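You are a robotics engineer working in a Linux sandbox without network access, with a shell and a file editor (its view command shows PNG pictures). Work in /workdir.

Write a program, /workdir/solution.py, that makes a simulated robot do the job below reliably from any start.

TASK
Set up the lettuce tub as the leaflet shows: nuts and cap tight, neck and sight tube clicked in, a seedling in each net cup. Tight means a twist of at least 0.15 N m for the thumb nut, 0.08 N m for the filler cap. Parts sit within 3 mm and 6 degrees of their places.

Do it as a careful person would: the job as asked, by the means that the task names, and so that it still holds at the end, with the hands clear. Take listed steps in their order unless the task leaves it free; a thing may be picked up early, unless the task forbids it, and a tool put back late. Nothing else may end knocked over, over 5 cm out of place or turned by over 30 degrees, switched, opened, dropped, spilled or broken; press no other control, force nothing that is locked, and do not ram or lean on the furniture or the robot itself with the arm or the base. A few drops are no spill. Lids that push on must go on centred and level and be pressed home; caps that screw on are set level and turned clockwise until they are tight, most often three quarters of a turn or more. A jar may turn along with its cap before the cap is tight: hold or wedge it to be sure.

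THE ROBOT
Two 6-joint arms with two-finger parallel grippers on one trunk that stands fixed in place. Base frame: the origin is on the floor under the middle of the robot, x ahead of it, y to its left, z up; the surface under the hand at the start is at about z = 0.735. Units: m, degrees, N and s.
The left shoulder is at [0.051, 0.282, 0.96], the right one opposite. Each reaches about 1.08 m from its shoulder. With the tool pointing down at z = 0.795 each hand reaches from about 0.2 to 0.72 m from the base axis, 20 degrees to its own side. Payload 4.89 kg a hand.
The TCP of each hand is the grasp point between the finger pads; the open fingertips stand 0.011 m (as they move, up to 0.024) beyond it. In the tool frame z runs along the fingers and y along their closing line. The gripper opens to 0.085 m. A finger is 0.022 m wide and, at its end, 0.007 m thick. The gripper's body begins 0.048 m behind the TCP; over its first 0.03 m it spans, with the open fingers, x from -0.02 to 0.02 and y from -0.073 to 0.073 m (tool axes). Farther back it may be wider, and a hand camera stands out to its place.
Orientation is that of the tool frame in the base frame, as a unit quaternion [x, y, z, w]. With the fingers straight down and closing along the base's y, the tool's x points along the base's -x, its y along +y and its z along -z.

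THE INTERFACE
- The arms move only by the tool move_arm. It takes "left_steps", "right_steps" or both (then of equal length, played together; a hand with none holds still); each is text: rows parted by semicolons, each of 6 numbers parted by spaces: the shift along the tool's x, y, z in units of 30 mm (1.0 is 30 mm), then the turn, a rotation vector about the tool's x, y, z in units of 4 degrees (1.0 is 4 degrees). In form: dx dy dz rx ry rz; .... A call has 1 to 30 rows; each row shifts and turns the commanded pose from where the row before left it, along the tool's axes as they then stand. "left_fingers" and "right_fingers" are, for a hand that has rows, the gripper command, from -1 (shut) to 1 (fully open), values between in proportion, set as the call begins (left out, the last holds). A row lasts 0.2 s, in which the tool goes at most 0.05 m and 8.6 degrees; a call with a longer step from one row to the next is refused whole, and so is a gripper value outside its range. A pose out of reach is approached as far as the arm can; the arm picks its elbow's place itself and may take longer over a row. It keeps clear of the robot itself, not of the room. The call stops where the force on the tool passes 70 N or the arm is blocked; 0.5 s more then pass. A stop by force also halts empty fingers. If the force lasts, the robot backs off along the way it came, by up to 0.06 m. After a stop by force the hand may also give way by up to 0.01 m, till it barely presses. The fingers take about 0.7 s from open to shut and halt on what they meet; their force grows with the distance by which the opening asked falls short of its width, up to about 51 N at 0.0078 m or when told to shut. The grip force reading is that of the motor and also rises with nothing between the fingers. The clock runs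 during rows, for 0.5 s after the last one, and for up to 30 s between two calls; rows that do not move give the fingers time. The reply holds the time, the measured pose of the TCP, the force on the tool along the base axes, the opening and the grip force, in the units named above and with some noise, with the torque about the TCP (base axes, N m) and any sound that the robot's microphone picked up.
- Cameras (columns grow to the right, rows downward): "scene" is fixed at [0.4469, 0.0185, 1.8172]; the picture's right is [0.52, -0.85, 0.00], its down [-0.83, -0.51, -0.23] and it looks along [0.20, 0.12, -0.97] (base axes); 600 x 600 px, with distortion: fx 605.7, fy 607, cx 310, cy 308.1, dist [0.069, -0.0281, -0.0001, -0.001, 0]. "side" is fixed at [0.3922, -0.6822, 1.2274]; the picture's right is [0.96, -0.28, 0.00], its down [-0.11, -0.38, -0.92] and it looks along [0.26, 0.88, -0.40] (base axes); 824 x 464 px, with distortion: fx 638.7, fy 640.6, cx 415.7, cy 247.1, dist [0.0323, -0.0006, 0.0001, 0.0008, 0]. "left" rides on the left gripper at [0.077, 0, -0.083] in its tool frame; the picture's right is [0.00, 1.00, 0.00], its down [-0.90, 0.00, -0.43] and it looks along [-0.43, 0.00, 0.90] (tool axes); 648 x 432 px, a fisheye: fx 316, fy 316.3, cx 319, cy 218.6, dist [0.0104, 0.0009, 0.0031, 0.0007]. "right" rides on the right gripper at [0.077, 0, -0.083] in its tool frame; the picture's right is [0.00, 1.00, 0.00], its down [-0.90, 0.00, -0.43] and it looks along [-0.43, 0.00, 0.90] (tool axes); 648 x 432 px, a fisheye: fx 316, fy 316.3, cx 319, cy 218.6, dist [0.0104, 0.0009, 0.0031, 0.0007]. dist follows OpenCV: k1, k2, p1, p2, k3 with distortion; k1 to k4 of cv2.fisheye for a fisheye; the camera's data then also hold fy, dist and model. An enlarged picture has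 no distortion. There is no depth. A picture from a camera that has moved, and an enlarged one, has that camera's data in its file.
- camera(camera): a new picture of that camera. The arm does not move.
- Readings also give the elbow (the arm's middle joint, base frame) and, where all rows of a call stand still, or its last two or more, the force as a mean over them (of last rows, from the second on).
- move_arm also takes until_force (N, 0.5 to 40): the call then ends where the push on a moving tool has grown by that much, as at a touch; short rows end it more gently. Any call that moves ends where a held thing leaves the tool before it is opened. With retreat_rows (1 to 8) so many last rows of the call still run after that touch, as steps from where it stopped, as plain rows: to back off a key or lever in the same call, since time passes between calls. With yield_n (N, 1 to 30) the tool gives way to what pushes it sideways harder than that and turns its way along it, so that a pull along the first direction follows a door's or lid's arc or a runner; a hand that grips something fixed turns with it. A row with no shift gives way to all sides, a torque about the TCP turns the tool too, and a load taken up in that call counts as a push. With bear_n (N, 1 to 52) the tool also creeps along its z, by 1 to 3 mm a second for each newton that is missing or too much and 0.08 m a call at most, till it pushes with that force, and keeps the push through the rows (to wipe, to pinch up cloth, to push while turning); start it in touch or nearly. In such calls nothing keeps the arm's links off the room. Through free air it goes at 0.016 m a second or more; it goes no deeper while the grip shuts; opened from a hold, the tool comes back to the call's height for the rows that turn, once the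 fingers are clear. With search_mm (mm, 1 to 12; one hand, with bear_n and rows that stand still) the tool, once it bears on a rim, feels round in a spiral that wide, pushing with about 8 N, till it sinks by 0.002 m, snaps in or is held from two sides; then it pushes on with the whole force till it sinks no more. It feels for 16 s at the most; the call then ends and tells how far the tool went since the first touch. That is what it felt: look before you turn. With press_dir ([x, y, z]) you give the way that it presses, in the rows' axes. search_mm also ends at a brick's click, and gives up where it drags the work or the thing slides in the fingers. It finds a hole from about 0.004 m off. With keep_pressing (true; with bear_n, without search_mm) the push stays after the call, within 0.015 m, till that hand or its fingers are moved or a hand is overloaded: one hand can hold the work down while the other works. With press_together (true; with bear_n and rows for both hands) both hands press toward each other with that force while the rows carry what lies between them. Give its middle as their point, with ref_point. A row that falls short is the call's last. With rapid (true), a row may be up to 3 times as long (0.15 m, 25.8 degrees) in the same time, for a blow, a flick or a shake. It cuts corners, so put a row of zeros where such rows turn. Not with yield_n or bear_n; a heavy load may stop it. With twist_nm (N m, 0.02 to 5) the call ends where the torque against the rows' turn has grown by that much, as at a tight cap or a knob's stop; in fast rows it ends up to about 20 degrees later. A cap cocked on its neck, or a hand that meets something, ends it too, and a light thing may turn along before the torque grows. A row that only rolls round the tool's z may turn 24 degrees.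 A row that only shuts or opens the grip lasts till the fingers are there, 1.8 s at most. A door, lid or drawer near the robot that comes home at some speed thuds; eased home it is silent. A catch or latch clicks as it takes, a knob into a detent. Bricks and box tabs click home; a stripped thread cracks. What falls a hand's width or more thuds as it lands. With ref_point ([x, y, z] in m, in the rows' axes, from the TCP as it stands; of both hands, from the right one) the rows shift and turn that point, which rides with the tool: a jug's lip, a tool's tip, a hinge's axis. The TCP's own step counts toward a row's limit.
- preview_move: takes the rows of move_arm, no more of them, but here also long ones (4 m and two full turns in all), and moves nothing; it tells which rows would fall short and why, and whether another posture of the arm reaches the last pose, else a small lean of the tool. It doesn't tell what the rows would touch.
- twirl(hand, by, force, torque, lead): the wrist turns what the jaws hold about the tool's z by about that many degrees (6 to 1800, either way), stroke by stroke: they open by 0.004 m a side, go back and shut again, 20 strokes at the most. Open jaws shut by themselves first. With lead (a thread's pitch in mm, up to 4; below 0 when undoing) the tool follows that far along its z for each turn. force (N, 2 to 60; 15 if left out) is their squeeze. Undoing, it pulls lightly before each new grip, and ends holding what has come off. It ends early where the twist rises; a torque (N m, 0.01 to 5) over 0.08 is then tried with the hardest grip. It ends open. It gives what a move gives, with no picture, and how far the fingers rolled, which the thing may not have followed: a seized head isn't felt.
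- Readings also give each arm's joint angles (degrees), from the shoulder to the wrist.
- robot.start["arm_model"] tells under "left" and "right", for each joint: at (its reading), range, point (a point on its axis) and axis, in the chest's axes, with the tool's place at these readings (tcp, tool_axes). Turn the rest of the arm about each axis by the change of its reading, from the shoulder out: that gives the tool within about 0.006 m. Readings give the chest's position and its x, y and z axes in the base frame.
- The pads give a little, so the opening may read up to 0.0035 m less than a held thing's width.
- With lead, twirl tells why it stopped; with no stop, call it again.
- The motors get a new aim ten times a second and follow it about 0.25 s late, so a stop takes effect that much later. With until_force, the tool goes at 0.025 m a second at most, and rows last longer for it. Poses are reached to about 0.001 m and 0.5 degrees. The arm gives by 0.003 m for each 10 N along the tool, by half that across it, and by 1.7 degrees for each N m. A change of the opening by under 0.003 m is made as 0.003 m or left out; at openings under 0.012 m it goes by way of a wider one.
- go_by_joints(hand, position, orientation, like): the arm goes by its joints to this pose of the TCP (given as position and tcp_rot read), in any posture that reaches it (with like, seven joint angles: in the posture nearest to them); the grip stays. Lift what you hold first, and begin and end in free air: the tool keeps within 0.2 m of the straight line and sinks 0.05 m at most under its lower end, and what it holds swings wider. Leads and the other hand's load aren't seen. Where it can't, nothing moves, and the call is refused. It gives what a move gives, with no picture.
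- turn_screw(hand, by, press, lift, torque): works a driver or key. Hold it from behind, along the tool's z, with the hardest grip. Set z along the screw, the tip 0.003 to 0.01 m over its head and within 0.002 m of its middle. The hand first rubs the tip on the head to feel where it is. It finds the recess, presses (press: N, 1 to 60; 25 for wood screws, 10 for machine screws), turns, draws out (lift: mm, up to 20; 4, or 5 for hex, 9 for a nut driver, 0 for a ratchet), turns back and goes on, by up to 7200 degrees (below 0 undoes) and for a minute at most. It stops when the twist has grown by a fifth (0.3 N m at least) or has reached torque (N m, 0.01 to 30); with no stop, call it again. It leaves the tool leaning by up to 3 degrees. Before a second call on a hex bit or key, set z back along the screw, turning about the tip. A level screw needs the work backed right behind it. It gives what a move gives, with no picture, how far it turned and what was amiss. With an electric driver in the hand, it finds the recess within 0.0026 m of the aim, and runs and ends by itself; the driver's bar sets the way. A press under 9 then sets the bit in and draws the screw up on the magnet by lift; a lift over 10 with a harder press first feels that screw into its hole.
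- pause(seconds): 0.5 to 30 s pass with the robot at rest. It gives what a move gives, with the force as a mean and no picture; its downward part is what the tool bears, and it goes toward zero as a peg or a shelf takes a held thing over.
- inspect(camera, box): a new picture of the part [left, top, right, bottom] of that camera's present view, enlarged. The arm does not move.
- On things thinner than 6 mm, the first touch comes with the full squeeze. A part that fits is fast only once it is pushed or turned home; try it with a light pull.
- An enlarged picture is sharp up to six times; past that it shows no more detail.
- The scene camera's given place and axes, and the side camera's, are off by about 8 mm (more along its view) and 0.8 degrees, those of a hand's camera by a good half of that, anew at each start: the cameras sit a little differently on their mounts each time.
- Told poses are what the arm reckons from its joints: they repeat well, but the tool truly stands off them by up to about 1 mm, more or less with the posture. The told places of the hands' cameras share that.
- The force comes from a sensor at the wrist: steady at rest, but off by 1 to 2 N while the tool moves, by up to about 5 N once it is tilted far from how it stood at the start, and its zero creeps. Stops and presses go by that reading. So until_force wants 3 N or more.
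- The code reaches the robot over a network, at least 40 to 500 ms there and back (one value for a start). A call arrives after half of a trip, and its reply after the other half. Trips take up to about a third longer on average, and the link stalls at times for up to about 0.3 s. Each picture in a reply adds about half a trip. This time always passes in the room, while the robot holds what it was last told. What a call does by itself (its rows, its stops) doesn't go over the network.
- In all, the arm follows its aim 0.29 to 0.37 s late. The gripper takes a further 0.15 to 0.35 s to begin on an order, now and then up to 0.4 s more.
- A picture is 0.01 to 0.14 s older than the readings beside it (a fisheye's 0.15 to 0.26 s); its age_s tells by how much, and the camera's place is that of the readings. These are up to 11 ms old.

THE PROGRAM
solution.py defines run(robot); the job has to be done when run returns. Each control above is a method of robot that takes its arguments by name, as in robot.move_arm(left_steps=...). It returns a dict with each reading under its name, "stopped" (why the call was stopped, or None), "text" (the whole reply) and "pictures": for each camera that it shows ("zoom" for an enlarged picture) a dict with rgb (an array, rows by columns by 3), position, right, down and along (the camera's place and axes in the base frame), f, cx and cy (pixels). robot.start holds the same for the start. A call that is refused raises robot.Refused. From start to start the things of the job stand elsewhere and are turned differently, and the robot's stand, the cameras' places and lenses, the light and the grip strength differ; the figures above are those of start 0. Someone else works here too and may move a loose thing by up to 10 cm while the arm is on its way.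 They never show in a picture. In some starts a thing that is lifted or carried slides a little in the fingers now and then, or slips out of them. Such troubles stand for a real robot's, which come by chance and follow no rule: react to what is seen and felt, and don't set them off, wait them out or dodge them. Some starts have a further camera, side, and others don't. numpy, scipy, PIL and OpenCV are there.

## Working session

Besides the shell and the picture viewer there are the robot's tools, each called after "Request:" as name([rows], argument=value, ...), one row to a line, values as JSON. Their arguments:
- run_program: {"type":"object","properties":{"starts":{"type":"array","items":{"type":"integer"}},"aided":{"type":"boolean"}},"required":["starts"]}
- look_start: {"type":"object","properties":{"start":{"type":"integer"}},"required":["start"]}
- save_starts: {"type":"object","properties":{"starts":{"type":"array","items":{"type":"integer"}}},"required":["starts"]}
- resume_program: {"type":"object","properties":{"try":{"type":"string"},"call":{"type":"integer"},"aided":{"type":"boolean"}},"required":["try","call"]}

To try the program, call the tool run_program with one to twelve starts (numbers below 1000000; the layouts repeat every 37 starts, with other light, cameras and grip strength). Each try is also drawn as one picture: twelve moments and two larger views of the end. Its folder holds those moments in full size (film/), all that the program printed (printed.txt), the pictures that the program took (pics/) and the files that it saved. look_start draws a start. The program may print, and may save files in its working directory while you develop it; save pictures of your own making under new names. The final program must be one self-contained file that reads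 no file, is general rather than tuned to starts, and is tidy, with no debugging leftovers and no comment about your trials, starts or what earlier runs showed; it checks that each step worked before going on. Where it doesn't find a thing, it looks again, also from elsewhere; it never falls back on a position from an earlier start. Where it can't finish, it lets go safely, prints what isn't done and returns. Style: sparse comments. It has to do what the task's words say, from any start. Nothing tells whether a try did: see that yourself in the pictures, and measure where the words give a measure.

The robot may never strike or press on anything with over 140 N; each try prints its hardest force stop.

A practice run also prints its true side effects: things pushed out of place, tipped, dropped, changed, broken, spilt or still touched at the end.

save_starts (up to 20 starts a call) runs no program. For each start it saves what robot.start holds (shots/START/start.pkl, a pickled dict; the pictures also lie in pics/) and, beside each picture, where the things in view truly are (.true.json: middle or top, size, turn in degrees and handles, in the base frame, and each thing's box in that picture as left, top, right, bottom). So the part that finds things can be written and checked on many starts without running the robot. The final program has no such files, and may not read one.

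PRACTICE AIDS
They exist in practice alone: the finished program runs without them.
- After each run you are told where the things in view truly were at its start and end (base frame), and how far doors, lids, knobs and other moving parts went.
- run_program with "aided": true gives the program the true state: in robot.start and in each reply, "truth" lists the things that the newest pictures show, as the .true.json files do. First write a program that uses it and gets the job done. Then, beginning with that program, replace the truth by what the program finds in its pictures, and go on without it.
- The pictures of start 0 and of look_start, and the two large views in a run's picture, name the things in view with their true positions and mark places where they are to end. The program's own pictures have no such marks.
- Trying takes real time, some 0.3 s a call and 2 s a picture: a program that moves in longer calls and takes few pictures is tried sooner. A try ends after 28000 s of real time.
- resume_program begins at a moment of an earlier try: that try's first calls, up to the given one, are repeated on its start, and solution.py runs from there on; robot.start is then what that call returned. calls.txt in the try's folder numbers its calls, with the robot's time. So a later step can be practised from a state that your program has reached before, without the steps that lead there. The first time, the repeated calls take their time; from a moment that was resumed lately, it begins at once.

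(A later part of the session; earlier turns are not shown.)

```bash
cd /workdir && cat src/0_base.py src/4_arm.py src/6_hands.py
```

```text
"""Sets up the lettuce tub in the leaflet's order, with the two hand cameras as the only eyes."""
import re
from contextlib import suppress
from copy import copy
from functools import lru_cache
from itertools import product

import cv2
import numpy as np
from scipy.ndimage import gaussian_filter1d
from scipy.spatial.transform import Rotation

MM = 0.001
UP = np.array([0.0, 0.0, 1.0])
RNG = np.random.default_rng(0)


class Trouble(Exception):
    """A step did not work."""


FAULTS = (Trouble, ValueError)  # the latter comes from a fit to a picture that shows nothing


# ---------------------------------------------------------------- geometry

def norm(v):
    return np.linalg.norm(v, axis=-1)


def unit(v):
    return v / np.maximum(norm(v), 1e-12)[..., None]


def dot(a, b):
    return np.sum(a * b, axis=-1)


def turn(vector):
    """Rotation matrices of rotation vectors in degrees."""
    return Rotation.from_rotvec(vector, degrees=True).as_matrix()


def turn_of(matrix):
    return Rotation.from_matrix(matrix).as_rotvec(degrees=True)


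def angle(a, b):
    return np.degrees(np.arctan2(norm(np.cross(a, b)), dot(a, b)))


def frame(z, x):
    """Axes with this z, and with x as near to the given one as can be."""
    z, x = np.broadcast_arrays(unit(z), x)
    y = unit(np.cross(z, x + [1e-7, 2e-7, 0]))
    return np.stack([np.cross(y, z), y, z], -1)


def heading(degrees):
    a = np.radians(degrees)
    return np.stack([np.cos(a), np.sin(a), 0 * a], -1)


def leaning(tilt, azimuth):
    t = np.radians(tilt)
    return np.sin(t)[..., None] * heading(azimuth) + np.cos(t)[..., None] * UP


def placed(points, p, R):
    """Points given in a frame, or in each of many frames, in the base frame."""
    return points @ np.swapaxes(R, -1, -2) + p[..., None, :]


# ---------------------------------------------------------------- arms

OPEN = 0.085


@lru_cache(None)
def gripper(opening):
    """Spheres that fill the hand at an opening in mm: their centres in the tool frame and radii in mm."""
    y, tip = opening / 2, tip_depth(opening * MM) / MM
    half = [(x, y + t, tip, 0) for x in (-11, -5.5, 0, 5.5, 11) for t in (0, 7)]
    half += [(x, y + t, tip - back, 0) for back, thick in ((8, 9), (18, 12), (30, 14))
             for x in (-11, 0, 11) for t in (0, thick)]
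    half += [(0, y + 10, tip - 40, 11), (0, y + 20, tip - 51, 13), (0, y / 2 + 30, -64, 20), (0, 20, -68, 20)]
    spheres = np.array([(x, side * y, z, r) for x, y, z, r in half for side in (-1, 1)]
                       + [(0, 0, z, 42) for z in (-110, -150, -190)]
                       + [(82, 0, -100, 26), (52, 0, -104, 20), (-42, 0, -102, 22), (0, 0, -242, 58)])
    return spheres[:, :3] * MM, spheres[:, 3]


class Arm:
    """One arm with its hand and camera. Poses are those of the TCP as the camera's data give it."""

    def __init__(self, robot, side, sounds):
        self.robot, self.side, self.mirror = robot, side, 1 if side == 'left' else -1
        self.shoulder = np.array([0.06, 0.42 * self.mirror, 0.96])
        self.camera, self.bias, self.load, self.sounds = Camera(), np.zeros(3), None, sounds
        self.read(robot.start)

    def read(self, reply):
        self.p = np.array(reply[self.side + '_position']) + self.bias
        self.R = Rotation.from_quat(reply[self.side + '_tcp_rot']).as_matrix()
        self.force, self.torque = (np.array(reply[self.side + key]) for key in ('_ft_force', '_wrist_torque'))
        self.width, self.squeeze = reply[self.side + '_gripper_width'], reply[self.side + '_grasp_force']
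        self.stopped = reply.get('stopped') or ''
        self.sounds += re.findall('snap|pop', str(reply.get('heard')))

    def call(self, control, **arguments):
        try:
            return getattr(self.robot, control)(**arguments)
        except self.robot.Refused as refusal:
            raise Trouble(f'the robot refused: {refusal}') from refusal

    @property
    def held(self):
        return self.load.carried_by(self.p, self.R)

    @property
    def lost(self):
        return 'left the tool' in self.stopped

    def wrist(self, p, z):
        """The direction of the wrist's middle link, its two joints, and how much reach is left."""
        out = p - 0.242 * z - self.shoulder
        aside = np.arcsin(np.minimum(0.134 / norm(out[..., :2]), 1))
        ahead = heading(np.degrees(np.arctan2(out[..., 1], out[..., 0]) + self.mirror * aside))
        left = np.cross(UP, ahead)
        link = unit(np.cross(z, left))
        joint = out - 0.1 * link
        joints = self.shoulder + np.stack([joint, joint + 0.127 * self.mirror * left], -2)
        return link, joints, 0.816 - np.hypot(dot(joint, ahead), joint[..., 2])

    def spare(self, p, z):
        """How far a pose lies within the room that the arm works in."""
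        wrist = (p - 0.242 * z)[..., :2]
        own, other = (norm(wrist - self.shoulder[:2] * [1, side]) for side in (1, -1))
        return np.min([self.wrist(p, z)[2], wrist[..., 0] - 0.21, self.mirror * wrist[..., 1] + 0.28,
                       own - 0.295, other - 0.35], 0)

    def roll(self, p, R):
        link = self.wrist(p, R[..., 2])[0]
        return np.degrees(np.arctan2(dot(link, R[..., 1]), -dot(link, R[..., 0])))

    def axes(self, p, z, roll):
        return frame(z, -self.wrist(p, z)[0]) @ turn(np.multiply.outer(roll, UP))

    def body(self, p, R, opening):
        """Spheres that fill the hand and the wrist in these poses."""
        centres, radii = gripper(round(opening / MM))
        return np.concatenate([placed(centres, p, R), self.wrist(p, R[..., 2])[1]], -2), np.r_[radii, 62, 66]

    def play(self, rows, opening=None, **options):
        if opening is not None:
            options[self.side + '_fingers'] = float(np.clip(2 * opening / OPEN - 1, -1, 1))
        for first in range(0, len(rows), 30):
            text = ';'.join(' '.join(f'{v:.5f}' for v in row) for row in rows[first:first + 30])
            self.read(self.call('move_arm', **{self.side + '_steps': text}, **options))
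            if self.stopped:
                break

    def follow(self, p, R, still=2, **options):
        """Goes through the poses, one to a row."""
        p, R = np.r_[[self.p], p], np.r_[[self.R], R]
        shifts = np.einsum('nij,ni->nj', R[:-1], np.diff(p, axis=0)) / 0.03
        turns = turn_of(np.swapaxes(R[:-1], 1, 2) @ R[1:]) / 4
        self.play(np.r_[np.c_[shifts, turns], np.zeros((still, 6))], **options)

    def line(self, p, R=None, step=0.03, **options):
        swing = turn_of(self.R.T @ (self.R if R is None else R))
        t = np.linspace(0, 1, int(max(norm(p - self.p) / step, norm(swing) / 6)) + 2)[1:, None]
        self.follow(self.p + t * (p - self.p), self.R @ turn(t * swing), **options)

    def adjust(self, p, R):
        """Comes to rest at a pose close by."""
        for _ in range(3):
            if norm((p - self.p) * [1, 1, 0.6]) < 0.6 * MM and norm(turn_of(self.R.T @ R)) < 0.4:
                break
            self.line(p, R)

    def feel_down(self, z, slow=0.0, force=4):
        """Goes straight down to a height, slowly at the end. Tells whether it touched something."""
        fast = max(self.p[2] - z - slow, 0)
        drops = np.r_[np.linspace(0, fast, int(fast / 0.005) + 2)[1:],
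                      np.linspace(fast, self.p[2] - z, int(slow / 0.0016) + 2)[1:]]
        self.follow(self.p - drops[:, None] * UP, np.tile(self.R, (len(drops), 1, 1)), until_force=force)
        return bool(self.stopped)

    def press(self, force, rows=8, **options):
        self.play(np.zeros((rows, 6)), bear_n=force, **options)

    def grip(self, opening):
        self.play(np.zeros((1, 6)), opening)
        if self.stopped:
            self.play(np.zeros((1, 6)), opening)

    def twirl(self, by, lead, **options):
        """Returns how far in mm the turns made would take a thread."""
        reply = self.call('twirl', hand=self.side, by=by, lead=lead, force=20, **options)
        self.read(reply)
        return abs(float(reply.get('fingers rolled', 0)) * lead) / 360

    def look(self, centre, half):
        """An enlarged picture of the square round a point."""
        corners = centre + half * np.array(list(product((-1, 0, 1), (-1, 0, 1), (0,))))
        sight = (corners - self.p - self.R @ CAMERA_AT) @ self.R @ CAMERA_AXES
        pixels = [324, 216] + 317 * unit(sight[:, :2]) * np.arctan2(norm(sight[:, :2]), sight[:, 2])[:, None]
        box = np.r_[np.clip(pixels.min(0), 0, [580, 370]), np.clip(pixels.max(0), 60, [648, 432])]
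        reply = self.call('inspect', camera=self.side, box=[int(v) for v in box])
        view = View(reply['pictures']['zoom'], self.camera, self.width)
        self.bias, self.p = self.bias + view.tool_p - self.p, view.tool_p
        return view


# ---------------------------------------------------------------- looking, taking and putting down

TILES = [(-200, 150), (110, 130), (-40, 330), (120, -160), (130, -440), (-190, -440), (-200, -140)]
SPOTS = list(product((-205, -275), (-60, -150, 30, -240, 120, -330)))


def tally(thing, records):
    return sum(thing.shape is other.shape and thing.overlaps(other) for other in records)


class Hands:
    """Both arms at the bench. One works while the other is parked."""

    def __init__(self, robot):
        self.bench, self.sounds = None, []
        self.left, self.right = Arm(robot, 'left', self.sounds), Arm(robot, 'right', self.sounds)
        self.arm, self.way, self.views, self.flopped, self.slipped = self.right, None, [], [], []

    @property
    def arms(self):
        return [self.arm, self.left if self.arm is self.right else self.right]

    def room(self, p, R):
        """The least gap in mm that the hand and its load have in each pose."""
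        arm = self.arm
        if not self.bench:
            return (p[:, 2] - 0.98) / MM
        centres, radii = arm.body(p, R, arm.width)
        if arm.load:
            centres = np.concatenate([centres, placed(arm.load.hull, p, R)], 1)
            radii = np.r_[radii, 0 * arm.load.hull[:, 0]]
        carried = self.bench.lid if arm.load and arm.load.shape is LID else None
        return np.min(self.bench.clearance(centres, carried) - radii, 1)

    def travel(self, p, R, opening=None):
        """Goes straight if the way is free, else up, across and down, and no higher than it must."""
        arm = self.arm
        rolls = arm.roll(arm.p, arm.R), arm.roll(p, R)

        def route(count, top, bow):
            t = np.linspace(0, 1, count)
            points = arm.p + t[:, None] * (p - arm.p)
            points[:, 2] = np.linspace(max(arm.p[2], top), max(p[2], top), count)
            z = unit(arm.R[:, 2] + t[:, None] * (R[:, 2] - arm.R[:, 2]))
            inward = bow * np.sin(np.pi * t) + np.clip(0.006 - 1.2 * arm.wrist(points, z)[2], 0, 0.03)
            points += inward[:, None] * unit((arm.shoulder - points) * [1, 1, 0])
            return points, arm.axes(points, z, rolls[0] + t * (rolls[1] - rolls[0]))

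        spare = min(arm.spare(arm.p, arm.R[:, 2]) - 0.005, 0.002)
        for gap, top, bow in product((16, 7), min(arm.p[2], p[2]) + np.arange(0, 0.4, 0.02), (0, 0.08, -0.08)):
            points, axes = route(41, top, bow)
            if arm.spare(points, axes[..., 2]).min() > spare and self.room(points, axes).min() > gap:
                break
        else:
            raise Trouble('there is no free way for the hand')
        pace = (0.6 if arm.load else 1) * gap / 16
        length = norm(np.diff(points, axis=0)).sum()
        swing = norm(turn_of(np.swapaxes(axes[:-1], 1, 2) @ axes[1:])).sum()
        across = list(zip(*route(int(max(length / 0.06, swing / 15) / pace) + 2, top, bow)))

        def upright(a, b, axes):
            count = int(norm(b - a) / 0.04 / pace) + 2
            return [(q, axes) for q in [*np.linspace(a, b, count)[1:], b, b]] if norm(b - a) > MM else []

        poses = upright(arm.p, *across[0]) + across[1:] + across[-1:] * 2 + upright(across[-1][0], p, R)
        arm.follow(*map(np.array, zip(*poses)), still=0, rapid=True, opening=opening)
        if not arm.stopped and 4 * MM < norm(arm.p - p) < 30 * MM:
            arm.line(p, R)
        if arm.stopped or norm(arm.p - p) > 12 * MM:
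            raise Trouble(f'the hand did not arrive ({arm.stopped})')

    def park(self):
        arm = self.arm
        aside = min(self.bench.tub.p[1] + 0.33, 0.55) if arm is self.left and self.bench else 0.55 * arm.mirror
        p = np.array([0.37, aside, 1.08])
        self.travel(p, arm.axes(p, -UP, 0.0), OPEN)

    def use(self, arm):
        if arm is not self.arm:
            self.park()
            self.arm = arm

    def turn_to(self, point):
        """Changes arms where the other one reaches a point much better."""
        self.use(max(self.arms, key=lambda arm: min(arm.spare(point, -UP), 0.03) + 0.02 * (arm is self.arm)))

    def view(self, point, half, distance, roll=0.0, lean=0):
        """Points the hand at a spot, as near to the way asked as it can, and takes a picture."""
        arm = self.arm
        z = np.repeat(-tilted(range(0, 56, 5), 30)[0][..., 2], 3, 0)
        extra = np.resize([0, 0.05, 0.1], len(z))
        p = point - (distance + extra)[:, None] * z
        R = arm.axes(p, z, np.full(len(z), roll))
        costs = angle(z, lean - UP) + 300 * extra + 1e3 * (arm.spare(p, z) < 0.02) + 1e3 * (self.room(p, R) < 25)
        best = np.argmin(costs)
        if costs[best] > 1e3:
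            raise Trouble('the hand cannot get a view')
        self.travel(p[best], R[best], OPEN)
        return arm.look(point, half)

    # ------------------------------------------------------------ first look

    def find_tub(self):
        for x, y in ((0.66, 0.2), (0.6, -0.1), (0.45, 0.3)):
            view = self.view(np.array([x, y, 0.8]), 0.35, 0.3)
            pixels = np.argwhere(cv2.erode(view.evidence[BLUE] * ~view.blind, np.ones((9, 9))) > 200)[:, ::-1]
            if len(pixels) > 3000:
                ray = view.rays(np.median(pixels, 0))
                centre = view.eye + ray * (0.79 - view.eye[2]) / ray[2] + 0.025 * UP
                tub = locate(TUB, centre, 0.06, np.arange(-85.0, 90, 5), [view])
                align(tub, [view], 20 * FLAT + [0, 0, 0, 0, 0, 5], reaches=(14, 10, 6, 4, 3))
                if tub.score > 0.7:
                    return tub
        raise Trouble('the tub is not in sight')

    def calibrate(self):
        """Learns how the hand's camera sits, from views of the tub. Returns the tub as this hand sees it."""
        tub, camera = self.bench.tub.copy(), self.arm.camera
        out = unit((tub.p - self.arm.shoulder) * [1, 1, 0])
        aside = np.cross(UP, out)
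        views = [self.view(tub.p, 0.16, 0.18, roll, lean) for roll, lean in
                 ((0, 0), (110, 0), (40, 0.3 * out + 0.5 * aside), (-40, 0.3 * out - 0.5 * aside), (-110, 0))]
        for reaches in ((14, 10, 10, 6, 4, 2.5), (4, 2.5, 1.4, 1.2, 1.2)):
            rating = align(tub, views, np.array([20, 20, 1, 0.001, 0.001, 5]), reaches=reaches, camera=camera)
        if rating < 0.3:
            raise Trouble('the views of the tub do not agree')
        return tub

    def survey(self):
        self.use(self.left)
        self.bench = Bench(self.find_tub())
        self.bench = bench = Bench(self.calibrate())
        views = []
        for arm, tiles in ((self.left, TILES[:3]), (self.right, TILES[3:])):
            self.use(arm)
            if arm is self.right:
                self.calibrate()
            seen = [self.view(bench.tub.at(x, y, -75), 0.2, 0.28) for x, y in tiles]
            balance(seen, placed(np.array(list(product(range(-350, -130, 20), range(-400, 400, 20), TABLE[5:]))) * MM,
                                 bench.tub.p, bench.tub.R))
            views += seen
        bench.find_leaflet(views)
        bench.find_lid(views[:3])
        for view in views:
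            bench.scan(view)

    # ------------------------------------------------------------ single things

    def examine(self, thing):
        """Takes two close views. Returns the thing with its exact pose, or None if it is not there."""
        point, shape = thing.middle, thing.shape
        self.turn_to(point)
        first = np.copysign(50, self.arm.roll(self.arm.p, self.arm.R))
        half, distance = (0.22, 0.24) if shape is LID else (0.11, 0.15)
        self.views = [self.view(point, half, distance, roll) for roll in (first, -first)]
        return self.pick_out(thing)

    def pick_out(self, thing):
        bench, point, shape = self.bench, thing.middle, thing.shape
        if shape is LID:
            bench.find_lid(self.views)
        for view in self.views:
            view.tell_from_shade(thing)
            bench.scan(view)
        if shape is LID:
            return bench.lid
        thing = min(bench.all(shape), key=lambda t: norm(t.middle - point) - 0.15 * t.score, default=None)
        if thing is None or norm(thing.middle - point) > 0.06:
            return None
        bench.study(thing, self.views)
        if thing.score < bench.enough(shape):
            bench.loose.remove(thing)
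            return None
        return thing

    def look_around(self, point, roll=0.0):
        self.turn_to(point)
        view = self.view(point, 0.22, 0.27, roll)
        if not self.bench.lid:
            self.bench.find_lid([view])
        self.bench.scan(view)

    def flops(self, thing):
        return tally(thing, self.flopped)

    def find(self, shape):
        """Examines the handiest part of a kind, and searches the table if none is known."""
        bench = self.bench
        places = [(bench.tub.at(x, y, -75), roll) for roll in (80.0, -80.0) for x, y in TILES + [(0, 0), (-200, 400)]]
        for _ in range(30):
            bench.missing = shape if len(places) < 9 else None
            known = [t for t in bench.all(shape) if self.flops(t) < 2 or not places]
            if known:
                thing = min(known, key=lambda t: norm(t.p - bench.tub.p) - t.score + self.flops(t) + t.tilt / 200)
                found = self.examine(thing)
                if found:
                    return found
                self.flopped.append(thing.copy())
                self.look_around(thing.middle)
            elif places:
                self.look_around(*places.pop(0))
        raise Trouble(f'no {shape.name} is in sight')

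    def take(self, way):
        bench, arm, grip, thing, shape = self.bench, way.arm, way.grip, way.thing, way.thing.shape
        self.use(arm)
        p, R = grip.poses(thing.p, thing.R)
        self.travel(p + 0.055 * UP, R, grip.opening)
        self.way = way
        bench.confirm(thing, arm.look(thing.middle, max(0.06, *norm(thing.hull - thing.middle))), self.views)
        self.flopped.append(thing.copy())
        p, R = grip.poses(thing.p, thing.R)
        arm.adjust(p * [1, 1, 0] + arm.p * UP, R)
        if arm.feel_down(p[2], 6 * MM, 5):
            raise Trouble(f'the fingers met something at the {shape.name}')
        arm.adjust(p, R)
        if grip.lack > 0.5 * MM:
            arm.line(p + grip.lack * R[:, 2], R, step=0.0012, until_force=4)
        ask = grip.ask
        if shape is SEEDLING:
            ask -= 0.6 * MM * min(tally(thing, self.slipped), 3)
            arm.grip(ask + 4.5 * MM)
        arm.grip(ask)
        if abs(arm.width - grip.width) > min(6 * MM, 0.7 * grip.width) or arm.squeeze < 3 and shape is not SEEDLING:
            raise Trouble(f'the grip missed the {shape.name}')
        self.flopped.pop()
        arm.load = thing.seen_from(arm.p + R[:, 1] * dot(R[:, 1], p - arm.p), R)
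        if thing in bench.loose:
            bench.loose.remove(thing)
        self.lift()

    def lift(self):
        """Lifts the load, and first draws it out from under a neighbour if need be."""
        arm = self.arm
        column = arm.held.hull + np.arange(3, 60, 6)[:, None, None] * MM * UP
        shifts = np.r_[[0 * UP], 12 * MM * heading(np.arange(0, 360, 45.0))]
        gaps = [min([t.distance(column + shift).min() for t in self.bench.loose], default=9) for shift in shifts]
        if gaps[0] < 1.5 * (1 + (arm.load.shape is LID)) and max(gaps) > gaps[0] + 2:
            arm.line(arm.p + 4 * MM * UP)
            arm.line(arm.p + shifts[np.argmax(gaps)], step=0.004)
            self.way.thing.p = self.way.thing.p + shifts[np.argmax(gaps)]
        arm.line(arm.p + 0.025 * UP, step=0.008, still=0)
        if arm.stopped:
            raise Trouble(f'the {arm.load.shape.name} did not come up ({arm.stopped})')

    def tool_for(self, goal):
        R = goal.R @ self.arm.load.R.T
        return goal.p - R @ self.arm.load.p, R

    def refit_load(self, view):
        arm = self.arm
        held = arm.held
        view.screen([])
        slack = np.array({NUT: [1.5, 0.5, 1.5, 4, 12, 0.3], SEEDLING: [2.5, 0.3, 2.5, 0.3, 10, 0.3]}
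                         .get(held.shape, [1.5, 0.3, 1.5, 0.3, 4, 0.3]))
        settle(held, [view], slack, arm.R)
        align(held, [view], slack, arm.R)
        return held

    def holding(self):
        arm = self.arm
        if arm.load.shape is SEEDLING:
            return self.refit_load(arm.look(arm.held.middle, 0.06)).score > 0.4
        return arm.squeeze > 3 and arm.width > 3 * MM

    def let_go(self):
        arm = self.arm
        arm.grip(self.way.grip.opening)
        arm.load = self.way = None
        arm.line(arm.p + 0.06 * UP, step=0.015, still=0)

    def free_spots(self, thing):
        """Poses for a thing on the bare table: standing, and then lying so that it can be stood up from there."""
        bench, shape = self.bench, thing.shape
        spots = np.array([bench.tub.at(x, y, TABLE[5]) for x, y in SPOTS])
        gaps = np.min([norm(t.middle - spots) - t.shape.height / 2 for t in bench.loose + [thing]], 0)
        spots = [spots[i] for i in np.argsort(gaps < 0.075, kind='stable')[:5] if gaps[i] > 0.035]
        standing = [Thing(shape, p, np.eye(3)) for p in spots]
        yield from standing
        tilt = min(shape.rests, key=lambda t: abs(t - 90))
        for p in spots:
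            lying = [Thing(shape, p + shape.sole(tilt) * UP - R @ shape.middle, R)
                     for R in SPINS[::2] @ turn([0, tilt, 0])]
            ways = filter(None, [plan(bench, self.arms, t, standing, [thing]) for t in lying])
            yield from [way.thing for way in sorted(ways, key=lambda way: way.cost)]

    def put_down(self, goal):
        arm = self.arm
        p, R = self.tool_for(goal)
        self.travel(p + 0.03 * UP, R)
        if not self.holding():
            self.slipped.append(self.way.thing.copy())
        arm.feel_down(p[2] - (1 if goal.shape is SEEDLING else 5) * MM, 10 * MM, 3)
        thing = goal.copy()
        self.let_go()
        thing.score = 1.0
        if thing.shape is not LID:
            self.bench.loose.append(thing)

    def push_free(self, thing):
        """Nudges a thing out of a tight spot. Tells whether there was a way to."""
        push = plan_push(self.bench, self.arms, thing)
        if push:
            arm, p, R, shift = push
            self.use(arm)
            self.travel(p + 0.055 * UP, R, 0)
            arm.adjust(p + 0.055 * UP, R)
            if not arm.feel_down(p[2], 6 * MM):
                arm.line(p + shift, R, step=0.005, until_force=4)
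                thing.p = thing.p + (arm.p - p) * [1, 1, 0]
                arm.line(arm.p - 6 * MM * unit(shift))
            arm.line(arm.p + 0.06 * UP, step=0.015, still=0)
        return bool(push)

    def set_aside(self, thing, depth=0):
        """Stands a thing on a free spot, or lays it there; else clears a neighbour away, or pushes it free."""
        bench, shape = self.bench, thing.shape
        if self.flops(thing) + tally(thing, self.slipped) in (3, 6) and self.push_free(thing):
            return self.flopped.append(thing.copy())
        others = sorted(set(bench.loose) - {thing}, key=lambda t: t.distance(thing.hull).min())[:3 * (depth < 2)]
        for (lack, brushed), count in product(((1.5 * MM, []), (6 * MM, [CROWN])), range(len(others) + 1)):
            way = plan(bench, self.arms, thing, self.free_spots(thing), others[:count] + brushed, lack=lack)
            if way and count:
                other = self.examine(others[count - 1])
                return other and self.set_aside(other, depth + 1)
            if way:
                self.take(way)
                return self.put_down(way.goal)
        if not self.push_free(thing):
            self.flopped.append(thing.copy())
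            raise Trouble(f'no grip fits the {shape.name} where it lies')

    def fetch(self, goal, lean):
        """Ends with a part in the hand, held so that it can go to the goal."""
        bench, shape = self.bench, goal.shape
        for _ in range(10):
            thing = self.find(shape)
            way = (thing.tilt < 1 or shape is LID) and plan(bench, self.arms, thing, [goal], lean=lean)
            if way:
                return self.take(way)
            if thing.tilt < 1 and not self.flops(thing) and len(bench.all(shape)) > 1:
                self.flopped.append(thing.copy())
            elif shape is not LID:
                self.set_aside(thing)
        raise Trouble(f'the {shape.name} would not come to hand')

    def free_hand(self):
        """Puts back what the hand still holds."""
        arm = self.arm
        if arm.load:
            arm.line(arm.p + 0.05 * UP, step=0.008)
            if self.holding():
                return self.put_down(self.way.thing)
            self.slipped.append(self.way.thing.copy())
        if self.way:
            self.let_go()

    def recover(self):
        self.free_hand()
        self.look_around(self.arm.p * [1, 1, 0] + self.bench.ground(self.arm.p) * UP)

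    def withdraw(self):
        with suppress(*FAULTS):
            self.free_hand()
        with suppress(*FAULTS):
            if self.arm.load:
                self.arm.feel_down(self.bench.ground(self.arm.p), force=3)
                self.let_go()
            self.park()
```

```bash
cd /workdir && cat src/7_job.py src/5_plan.py
```

```text
# ---------------------------------------------------------------- the job

class Job(Hands):
    """The leaflet's steps. Heights are in mm over a part's final place."""

    @property
    def popped(self):
        return self.sounds[-1:] == ['pop']

    def aim(self, above, rim):
        """Holds the load over its goal and, once the lid is on, checks both in a picture."""
        arm, goal, shape = self.arm, self.way.goal, self.way.goal.shape
        p, R = self.tool_for(goal)
        self.travel(p + (above + 12) * MM * UP, R)
        if not self.bench.closed:
            return
        view = arm.look(goal.p + rim * MM * UP, 0.075)
        if shape is not TUBE:
            held = self.refit_load(view)
            if held.score < 0.3 or held.tilt > 12 and shape is not SEEDLING:
                raise Trouble(f'the {shape.name} sits badly in the fingers')
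        self.bench.track(goal, view, arm.held)

    def tap(self, R, target=None):
        """Lifts the load off a rim and sets it down again: over a target, or else nearer to where it bore."""
        arm = self.arm
        p, force, torque = arm.p, arm.force, arm.torque
        arm.line(p + 8 * MM * UP, still=4)
        if target is None:
            moment = torque - arm.torque - np.cross(arm.held.p - arm.p, force - arm.force)
            target = p + 1.4 * MM * unit(np.cross(UP, moment))
        arm.adjust(target * [1, 1, 0] + (p + 3 * MM) * UP, R)
        arm.feel_down(p[2] - 8 * MM, 10 * MM)

    def lower(self, p, R, rim, rest):
        """Lowers the load past the height where a rim may catch it. Tells whether it came to rest in place."""
        arm, shape, drop = self.arm, self.arm.load.shape, min(rim - rest, 10) * MM
        arm.adjust(p * [1, 1, 0] + arm.p * UP, R)
        if not arm.feel_down(p[2] + (rim + 3) * MM):
            arm.adjust(p + (rim + 3) * MM * UP, R)
            arm.feel_down(p[2] + (rest - 2.5) * MM, min(rim + 5, 14) * MM)
        caught = p[2] + rest * MM + drop / 2
        for k in range({SEEDLING: 0, CAP: 6, TUBE: 9}.get(shape, 2)):
            if arm.p[2] < caught or norm((arm.p - p)[:2]) > 4.5 * MM or arm.lost:
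                break
            if shape is CAP:  # a spiral search may lever the neck out
                arm.press(8)
                if arm.p[2] > caught:
                    self.tap(R)
            elif shape is TUBE and k < 8:  # or twist the tube in the fingers
                self.tap(R, p + (0.7 + 0.1 * k) * MM * heading(137.0 * k))
            else:
                arm.press(8, search_mm=4)
        if arm.lost:
            raise Trouble(f'the {shape.name} left the fingers')
        return arm.p[2] < caught + drop / 8 and norm((arm.p - p)[:2]) < 5.5 * MM

    def insert(self, above, rim, rest=0):
        arm = self.arm
        for twist in (0,) if arm.load.shape is TUBE else (0, 0.7, -0.7):
            self.aim(above, rim)
            p, R = self.tool_for(self.way.goal)
            if self.lower(p, turn(twist * UP) @ R, rim, rest):
                return
            arm.line(arm.p * [1, 1, 0] + (p + (above + 12) * MM) * UP, step=0.008)
        raise Trouble(f'the {arm.load.shape.name} did not go in')

    def drop_in(self, above, rim, rest=0):
        self.insert(above, rim, rest)
        self.let_go()

    def click_in(self, above, rim):
        self.sounds.clear()
        self.insert(above, rim, 1.6)
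        for search in ({}, {'search_mm': 4}):
            self.arm.press(50, **search)
            if self.sounds[-1:] == ['snap']:
                return self.let_go()
        raise Trouble(f'the {self.arm.load.shape.name} did not click')

    def press_home(self, shape):
        """Presses on the flange of the neck or the sight tube; a push on the cap does not click the neck in."""
        arm, p, width = self.arm, self.bench.done(shape)[0].p, HOLDS[CAP if shape is NECK else shape][0][2] * MM
        arm.grip(width + 13 * MM)
        arm.adjust(p * [1, 1, 0] + arm.p * UP, arm.R)
        arm.feel_down(p[2] + 12 * MM + tip_depth(width))
        arm.grip(width - 5 * MM)
        arm.press(50)
        arm.grip(width + 13 * MM)
        arm.line(arm.p + 0.04 * UP, step=0.045)

    def screw_on(self, rim, pitch, torque):
        arm, goal, gone = self.arm, self.way.goal, 0
        grip = Grip(HOLDS[goal.shape][0], 0, 0, 0, 13)
        self.sounds.clear()
        self.insert(rim, rim, THREAD)
        for _ in range(12):
            seat = goal.p + (grip.p[2] + max(THREAD - gone, 0) * MM) * UP
            if goal.shape is CAP:
                seat[:2] = arm.p[:2]
            if self.popped:
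                self.press_home(NECK)
                arm.adjust(goal.p + (grip.p[2] + THREAD / 2 * MM) * UP, arm.R)
                gone = 0.8 * THREAD
            elif norm(seat - arm.p) > 2.5 * MM:
                arm.grip(grip.opening)
                arm.adjust(seat, arm.R)
            gone += arm.twirl(1800, pitch, torque=torque)
            if (arm.stopped or gone > 2 * THREAD) and not self.popped:
                break
        if 'torque asked' in arm.stopped and gone > 0.75 * THREAD or self.popped:
            return self.let_go()
        for _ in range(4):
            arm.twirl(-1800, -pitch)
            if arm.stopped:
                break
        arm.grip(grip.ask)
        raise Trouble(f'the {goal.shape.name} did not run down its thread')

    def steps(self):
        """Each part, its place, how far the fingers may lean on it, and how it is fitted."""
        yield FLOAT, (*RING_AT, BASIN[5]), 10, lambda: self.drop_in(10, 10)
        yield LID, (0, 0, LID_TOP), 0, lambda: self.drop_in(29, 17)
        for at in STUDS:
            yield NUT, (*at, -0.2), 0, lambda: self.screw_on(13, 1, 0.25)
        yield TUBE, (*RING_AT, -5.9), 0, lambda: self.click_in(30.5, 5.9)
        yield NECK, (*NECK_AT, -7.5), 0, lambda: self.click_in(7.5, 7.5)
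        yield CAP, (*NECK_AT, 6.8), 0, lambda: self.screw_on(10.7, 2, 0.13)
        for at in CUPS_AT:
            yield CUP, (*at, -34.4), 20, lambda: self.drop_in(34.4, 34.4)
        for at in CUPS_AT:
            yield SEEDLING, (*at, -27), 20, lambda: self.drop_in(39, 39, 2.5)

    def in_place(self, goal):
        """Whether a part that is only set in shows in its place. A fallen float may seem to stand, from one side."""
        if goal.shape is not FLOAT and self.bench.shows_in_place(goal, self.arm.look(goal.middle, 0.06)):
            return True
        self.turn_to(goal.middle)
        seen = (self.bench.shows_in_place(goal, self.view(goal.middle, 0.06, 0.17, roll)) for roll in (50, -50))
        return all(seen) if goal.shape is FLOAT else any(seen)

    def fit(self, shape, at, lean, method):
        bench = self.bench
        for attempt in range(8):
            try:
                if attempt:
                    self.recover()
                    if shape in MARKS and self.in_place(bench.goal(shape, at)):
                        break
                self.fetch(bench.goal(shape, at), lean)
                method()
                if shape not in MARKS or self.in_place(bench.goal(shape, at)):
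                    break
                raise Trouble(f'the {shape.name} does not show in its place')
            except FAULTS as trouble:
                print(f'Trying again: {trouble}.')
        else:
            raise Trouble(f'the {shape.name} could not be fitted')
        goal = bench.goal(shape, at)
        if shape is LID:
            self.check_lid(goal)
        bench.loose = [t for t in bench.loose if not t.overlaps(goal)]
        bench.fitted.append(goal)

    def check_lid(self, goal):
        self.bench.lid, seen = goal, goal.copy()
        views = [self.view(goal.p, 0.16, 0.16, roll) for roll in (60, -60)]
        rating = align(seen, views, np.array([3, 3, 3, 1, 1, 1]), reaches=(6, 4, 2.5, 1.5))
        if rating < 0.3 or seen.p[2] - goal.p[2] > 5 * MM or seen.tilt > 2.5:
            raise Trouble('the lid does not lie on the tub')
        goal.p, goal.R = seen.p * [1, 1, 0] + goal.p * UP, frame(UP, seen.R[:, 0])

    def review(self):
        """Makes good what has been disturbed since it was fitted."""
        bench = self.bench
        self.turn_to(bench.lid.p)
        self.view(bench.lid.p, 0.16, 0.2)
        lost = [t for t in bench.done(SEEDLING) if not self.in_place(t)]
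        bench.fitted = [t for t in bench.fitted if t not in lost]
        for shape, at, *rest in self.steps():
            if shape is SEEDLING and any(norm(t.p - bench.lid.at(*at)) < MM for t in lost):
                self.fit(shape, at, *rest)
        for part in bench.done(NECK) + bench.done(TUBE):
            if self.popped:
                self.turn_to(part.p)
                p, sides = part.p + 0.12 * UP, frame(-UP, np.outer((1, -1), bench.lid.R[:, 1]))
                self.travel(p, sides[np.argmin(np.abs(self.arm.roll(p, sides)))])
                self.press_home(part.shape)
        if self.popped:
            raise Trouble('the neck or the sight tube has popped out')

    def assemble(self):
        for _ in range(2):
            with suppress(*FAULTS):
                self.survey()
                break
        else:
            self.survey()
        for step in self.steps():
            self.fit(*step)
        self.review()


def run(robot):
    job = Job(robot)
    try:
        job.assemble()
    except FAULTS as trouble:
        left = [shape.name for shape, *_ in job.steps()][len(job.bench.fitted) if job.bench else 0:]
        print(f'Stopped: {trouble}. Not fitted: {", ".join(left) or "nothing"}.')
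    job.withdraw()


# ---------------------------------------------------------------- grips

# Where on its axis a part is held, how far past that the fingertips reach, its width there and the
# opening to ask for, all in mm. The first hold is the best.
HOLDS = {
    FLOAT: [(75, 13, 5, 0), (48, 6, 5, 0), (14, 4, 30, 24), (14, 0, 30, 24)],
    NUT: [(9, 5.5, 25.6, 0), (9, 2, 25.6, 0), (9, -1, 25.6, 0)],
    TUBE: [(46, 20, 18, 0), (32, 5, 18, 0), (44, 4, 18, 0), (32, 2.5, 18, 0), (44, 1, 18, 0), (22, 1, 18, 0),
           (38, -1.5, 18, 0)],
    NECK: [(19, 5, 25.7, 0), (23.5, 3, 25.7, 0), (9, 5, 36, 0), (9, 1, 36, 0)],
    CAP: [(8, 5, 34.8, 28), (8, 1, 34.8, 28), (8, -2, 34.8, 28)],
    CUP: [(43, 4.5, 49, 45), (43, 1.5, 49, 45), (35.6, 7, 52, 46.5), (35.6, 2, 52, 46.5)],
    SEEDLING: [(48, 7, 34.5, 32.3), (48, 3, 34.5, 32.3), (42, 5, 33.5, 32.3), (30, 5, 32.5, 30.4), (18, 4, 30, 27.9)],
    LID: [(13, 10, 12, 0)],
}
LEANS = (0, 10, 20, 32, 45, 55, 63, 72, 90, 110, 125, 138)
SPINS = turn(np.arange(0, 360, 15)[:, None] * UP)


class Grip:
    """A pose of the tool in a part's own frame, with the openings that go with it."""

    def __init__(self, hold, rank, lean, roll, play):
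        self.height, reach, self.width, self.ask = np.array(hold) * MM
        self.lean, self.opening = lean, self.width + play * MM
        self.R = turn([0, 180.0 + lean, 0]) @ turn(roll * UP)
        self.p = self.height * UP + self.R[:, 2] * (reach - tip_depth(self.width))
        past_axis = reach * abs(self.R[0, 2]) + 6 * MM * abs(self.R[2, 2])
        self.lack = max(4 * MM - past_axis, 0) * (roll == 0)  # a round part slips from so shallow a grip
        self.cost = 0.3 * rank + abs(lean) / 40 + 3 / play + 0.6 * self.lack / MM

    def poses(self, p, R):
        return p + R @ self.p, R @ self.R


@lru_cache(None)
def grips(shape):
    """The grips in which nothing but the pads meets the part."""
    if shape is LID:
        return [Grip(HOLDS[LID][0], 0, 0, roll, 20) for roll in (90, -90)]
    found, length = [], shape.height / MM
    if shape in (TUBE, NECK):
        found = [Grip((length / 2, reach, length, 0), rank, 90, roll, 11)
                 for (rank, reach), roll in product(((4, 4), (6, 0)), (90, -90))]
    for (rank, hold), lean, play in product(enumerate(HOLDS[shape]), {*LEANS, *np.negative(LEANS)}, (13, 6)):
        grip = Grip(hold, rank, lean, 0, play)
        if shape is SEEDLING and hold[0] < 40 and 30 < abs(lean) < 90:  # a slanting pad meets the taper higher up
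            grip.ask += 2.3 * MM * (1 / abs(grip.R[0, 2]) - 1)
        centres, radii = gripper(round(hold[2] + 2))
        pad = np.array(list(product(range(-11, 12), [hold[2] / 2 + 1], tip_depth(grip.width) / MM - np.arange(30))))
        gaps = shape.distance(placed(np.r_[centres, pad * MM], grip.p, grip.R) / MM)
        if np.min(gaps - 1.1 * np.pad(radii, (0, len(pad)))) > 0:
            found.append(grip)
    return found


def hand_costs(bench, arm, choices, p, R, *but):
    """How awkward each grip is on a part in each of the poses; infinite where it cannot be done."""
    costs = np.full((len(choices), len(R)), np.inf)
    tools = [np.array(v) for v in zip(*[grip.poses(p, R) for grip in choices])]
    spare = np.minimum(*[arm.spare(tools[0] + rise * UP, tools[1][..., 2]) for rise in (0, 0.07)])
    tilt, roll = angle(tools[1][..., 2], -UP), np.abs(arm.roll(*tools))
    usable = (spare > 0.012) & (tilt < 65) & (roll < 168)
    for opening in {grip.opening for grip in choices}:
        these = usable & np.array([grip.opening == opening for grip in choices])[:, None]
        room = np.full(costs.shape, 99.0)
        for rise, weight in ((0, 3), (6, 1), (25, 1), (55, 1)):
            these &= room > 1.5
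            if these.any():
                centres, radii = arm.body(tools[0][these] + rise * MM * UP, tools[1][these], opening)
                gaps = (bench.clearance(centres, *but) - radii) * np.where(radii, 0.4, weight)
                room[these] = np.minimum(room[these], gaps.min(-1))
        these &= room > 1.5
        costs[these] = (6 / room + tilt / 50 + (roll / 170) ** 2 + 0.01 / spare)[these]
    return costs


class Plan:
    """Which arm takes a thing by which grip, and how the thing is turned where it is set down."""

    def __init__(self, arm, grip, thing, goal, cost):
        self.arm, self.grip, self.thing, self.goal, self.cost = arm, grip, thing, goal, cost


def plan(bench, arms, thing, goals, without=(), lean=180, lack=1.5 * MM):
    """The easiest way to bring a thing to the first of the goals that can be reached, or None."""
    choices = [grip for grip in grips(thing.shape) if abs(grip.lean) <= lean and grip.lack <= lack]
    spins = SPINS[:1] if thing.shape is LID else SPINS
    care, across = 0, np.abs(spins[:, 0, 1])
    if thing.shape is SEEDLING and thing.tilt < 1:  # the fingers go beside the leaves
        care = np.where(across < 0.75, 6 * across ** 2, np.inf)
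    elif thing.shape is SEEDLING:  # a lying plug swivels out of a grip at its top
        care = np.array([[0.15 * grip.height / MM] for grip in choices])
    picks = [(arm, care + hand_costs(bench, arm, choices, thing.p, thing.R @ spins, thing, *without)) for arm in arms]
    picks = [(arm, pick) for arm, pick in picks if pick.min() < np.inf]
    for goal in goals if picks else ():
        plans, ends = [], spins @ goal.R if goal.tilt < 1 else goal.R @ spins[::12]
        for arm, pick in picks:
            able = np.flatnonzero(np.isfinite(pick.min(1)))
            place = hand_costs(bench, arm, [choices[i] for i in able], goal.p, ends, thing, *without)
            for i, row in zip(able, place):
                j, k = np.argmin(pick[i] + RNG.uniform(0, 0.1, len(spins))), np.argmin(row)
                grip = copy(choices[i])
                grip.p, grip.R = grip.poses(0, spins[j])
                end = Thing(thing.shape, goal.p, ends[k] @ spins[j].T)
                plans.append(Plan(arm, grip, thing, end, pick[i, j] + row[k] + grip.cost + 0.3 * arms.index(arm)))
        best = min(plans, key=lambda v: v.cost)
        if best.cost < np.inf:
            return best
    return None


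def plan_push(bench, arms, thing):
    """The shortest push with shut fingers that takes a thing to where a grip fits, or None."""
    shape, choices = thing.shape, [grip for grip in grips(thing.shape) if not grip.lack]
    tips = [Grip((0, 0, 0, 0), 0, lean, roll, 1) for lean, roll in product((0, 15, -15), range(0, 360, 90))]
    core = thing.p + np.linspace(0.1, 0.9, 5)[:, None] * shape.height * thing.axis
    for length, R in product((0.03, 0.06, 0.1, 0.16, 0.23, 0.3), bench.tub.R @ SPINS[::2]):
        shifts = np.linspace(0, length, int(length / 0.015) + 1)[:, None] * R[:, 0]
        gaps = bench.clearance(core + shifts[:, None], thing)
        fall = bench.ground(thing.middle) - bench.ground(thing.middle + shifts[-1])
        if np.any(gaps < np.minimum(gaps[0], shape.radius / MM) - 4) or abs(fall) > 0.012:
            continue
        goal = Thing(shape, thing.p + shifts[-1] - max(fall, 0) * UP, thing.R)
        if min(hand_costs(bench, arm, choices, goal.p, goal.R @ SPINS, thing).min() for arm in arms) > 3:
            continue
        behind = thing.middle - (np.max((thing.middle - thing.hull) @ R[:, 0]) + 0.017) * R[:, 0]
        path, plans = np.r_[shifts, [shifts[-1] + 0.01 * R[:, 0]]], []
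        for arm, axes, aside, rise in product(arms, (R, R @ turn(90 * UP)), (0, -6, 6), (-5, 3)):
            p = behind + (aside * R[:, 1] + rise * UP) * MM
            costs = hand_costs(bench, arm, tips, p + path, np.tile(axes, (len(path), 1, 1)), thing).max(1)
            costs += [tip.cost + 0.05 * (abs(aside) + rise) for tip in tips]
            plans.append((costs.min(), arm, *tips[np.argmin(costs)].poses(p, axes), path[-1]))
        cost, *best = min(plans, key=lambda v: v[0])
        if cost < np.inf:
            return best
    return None
```

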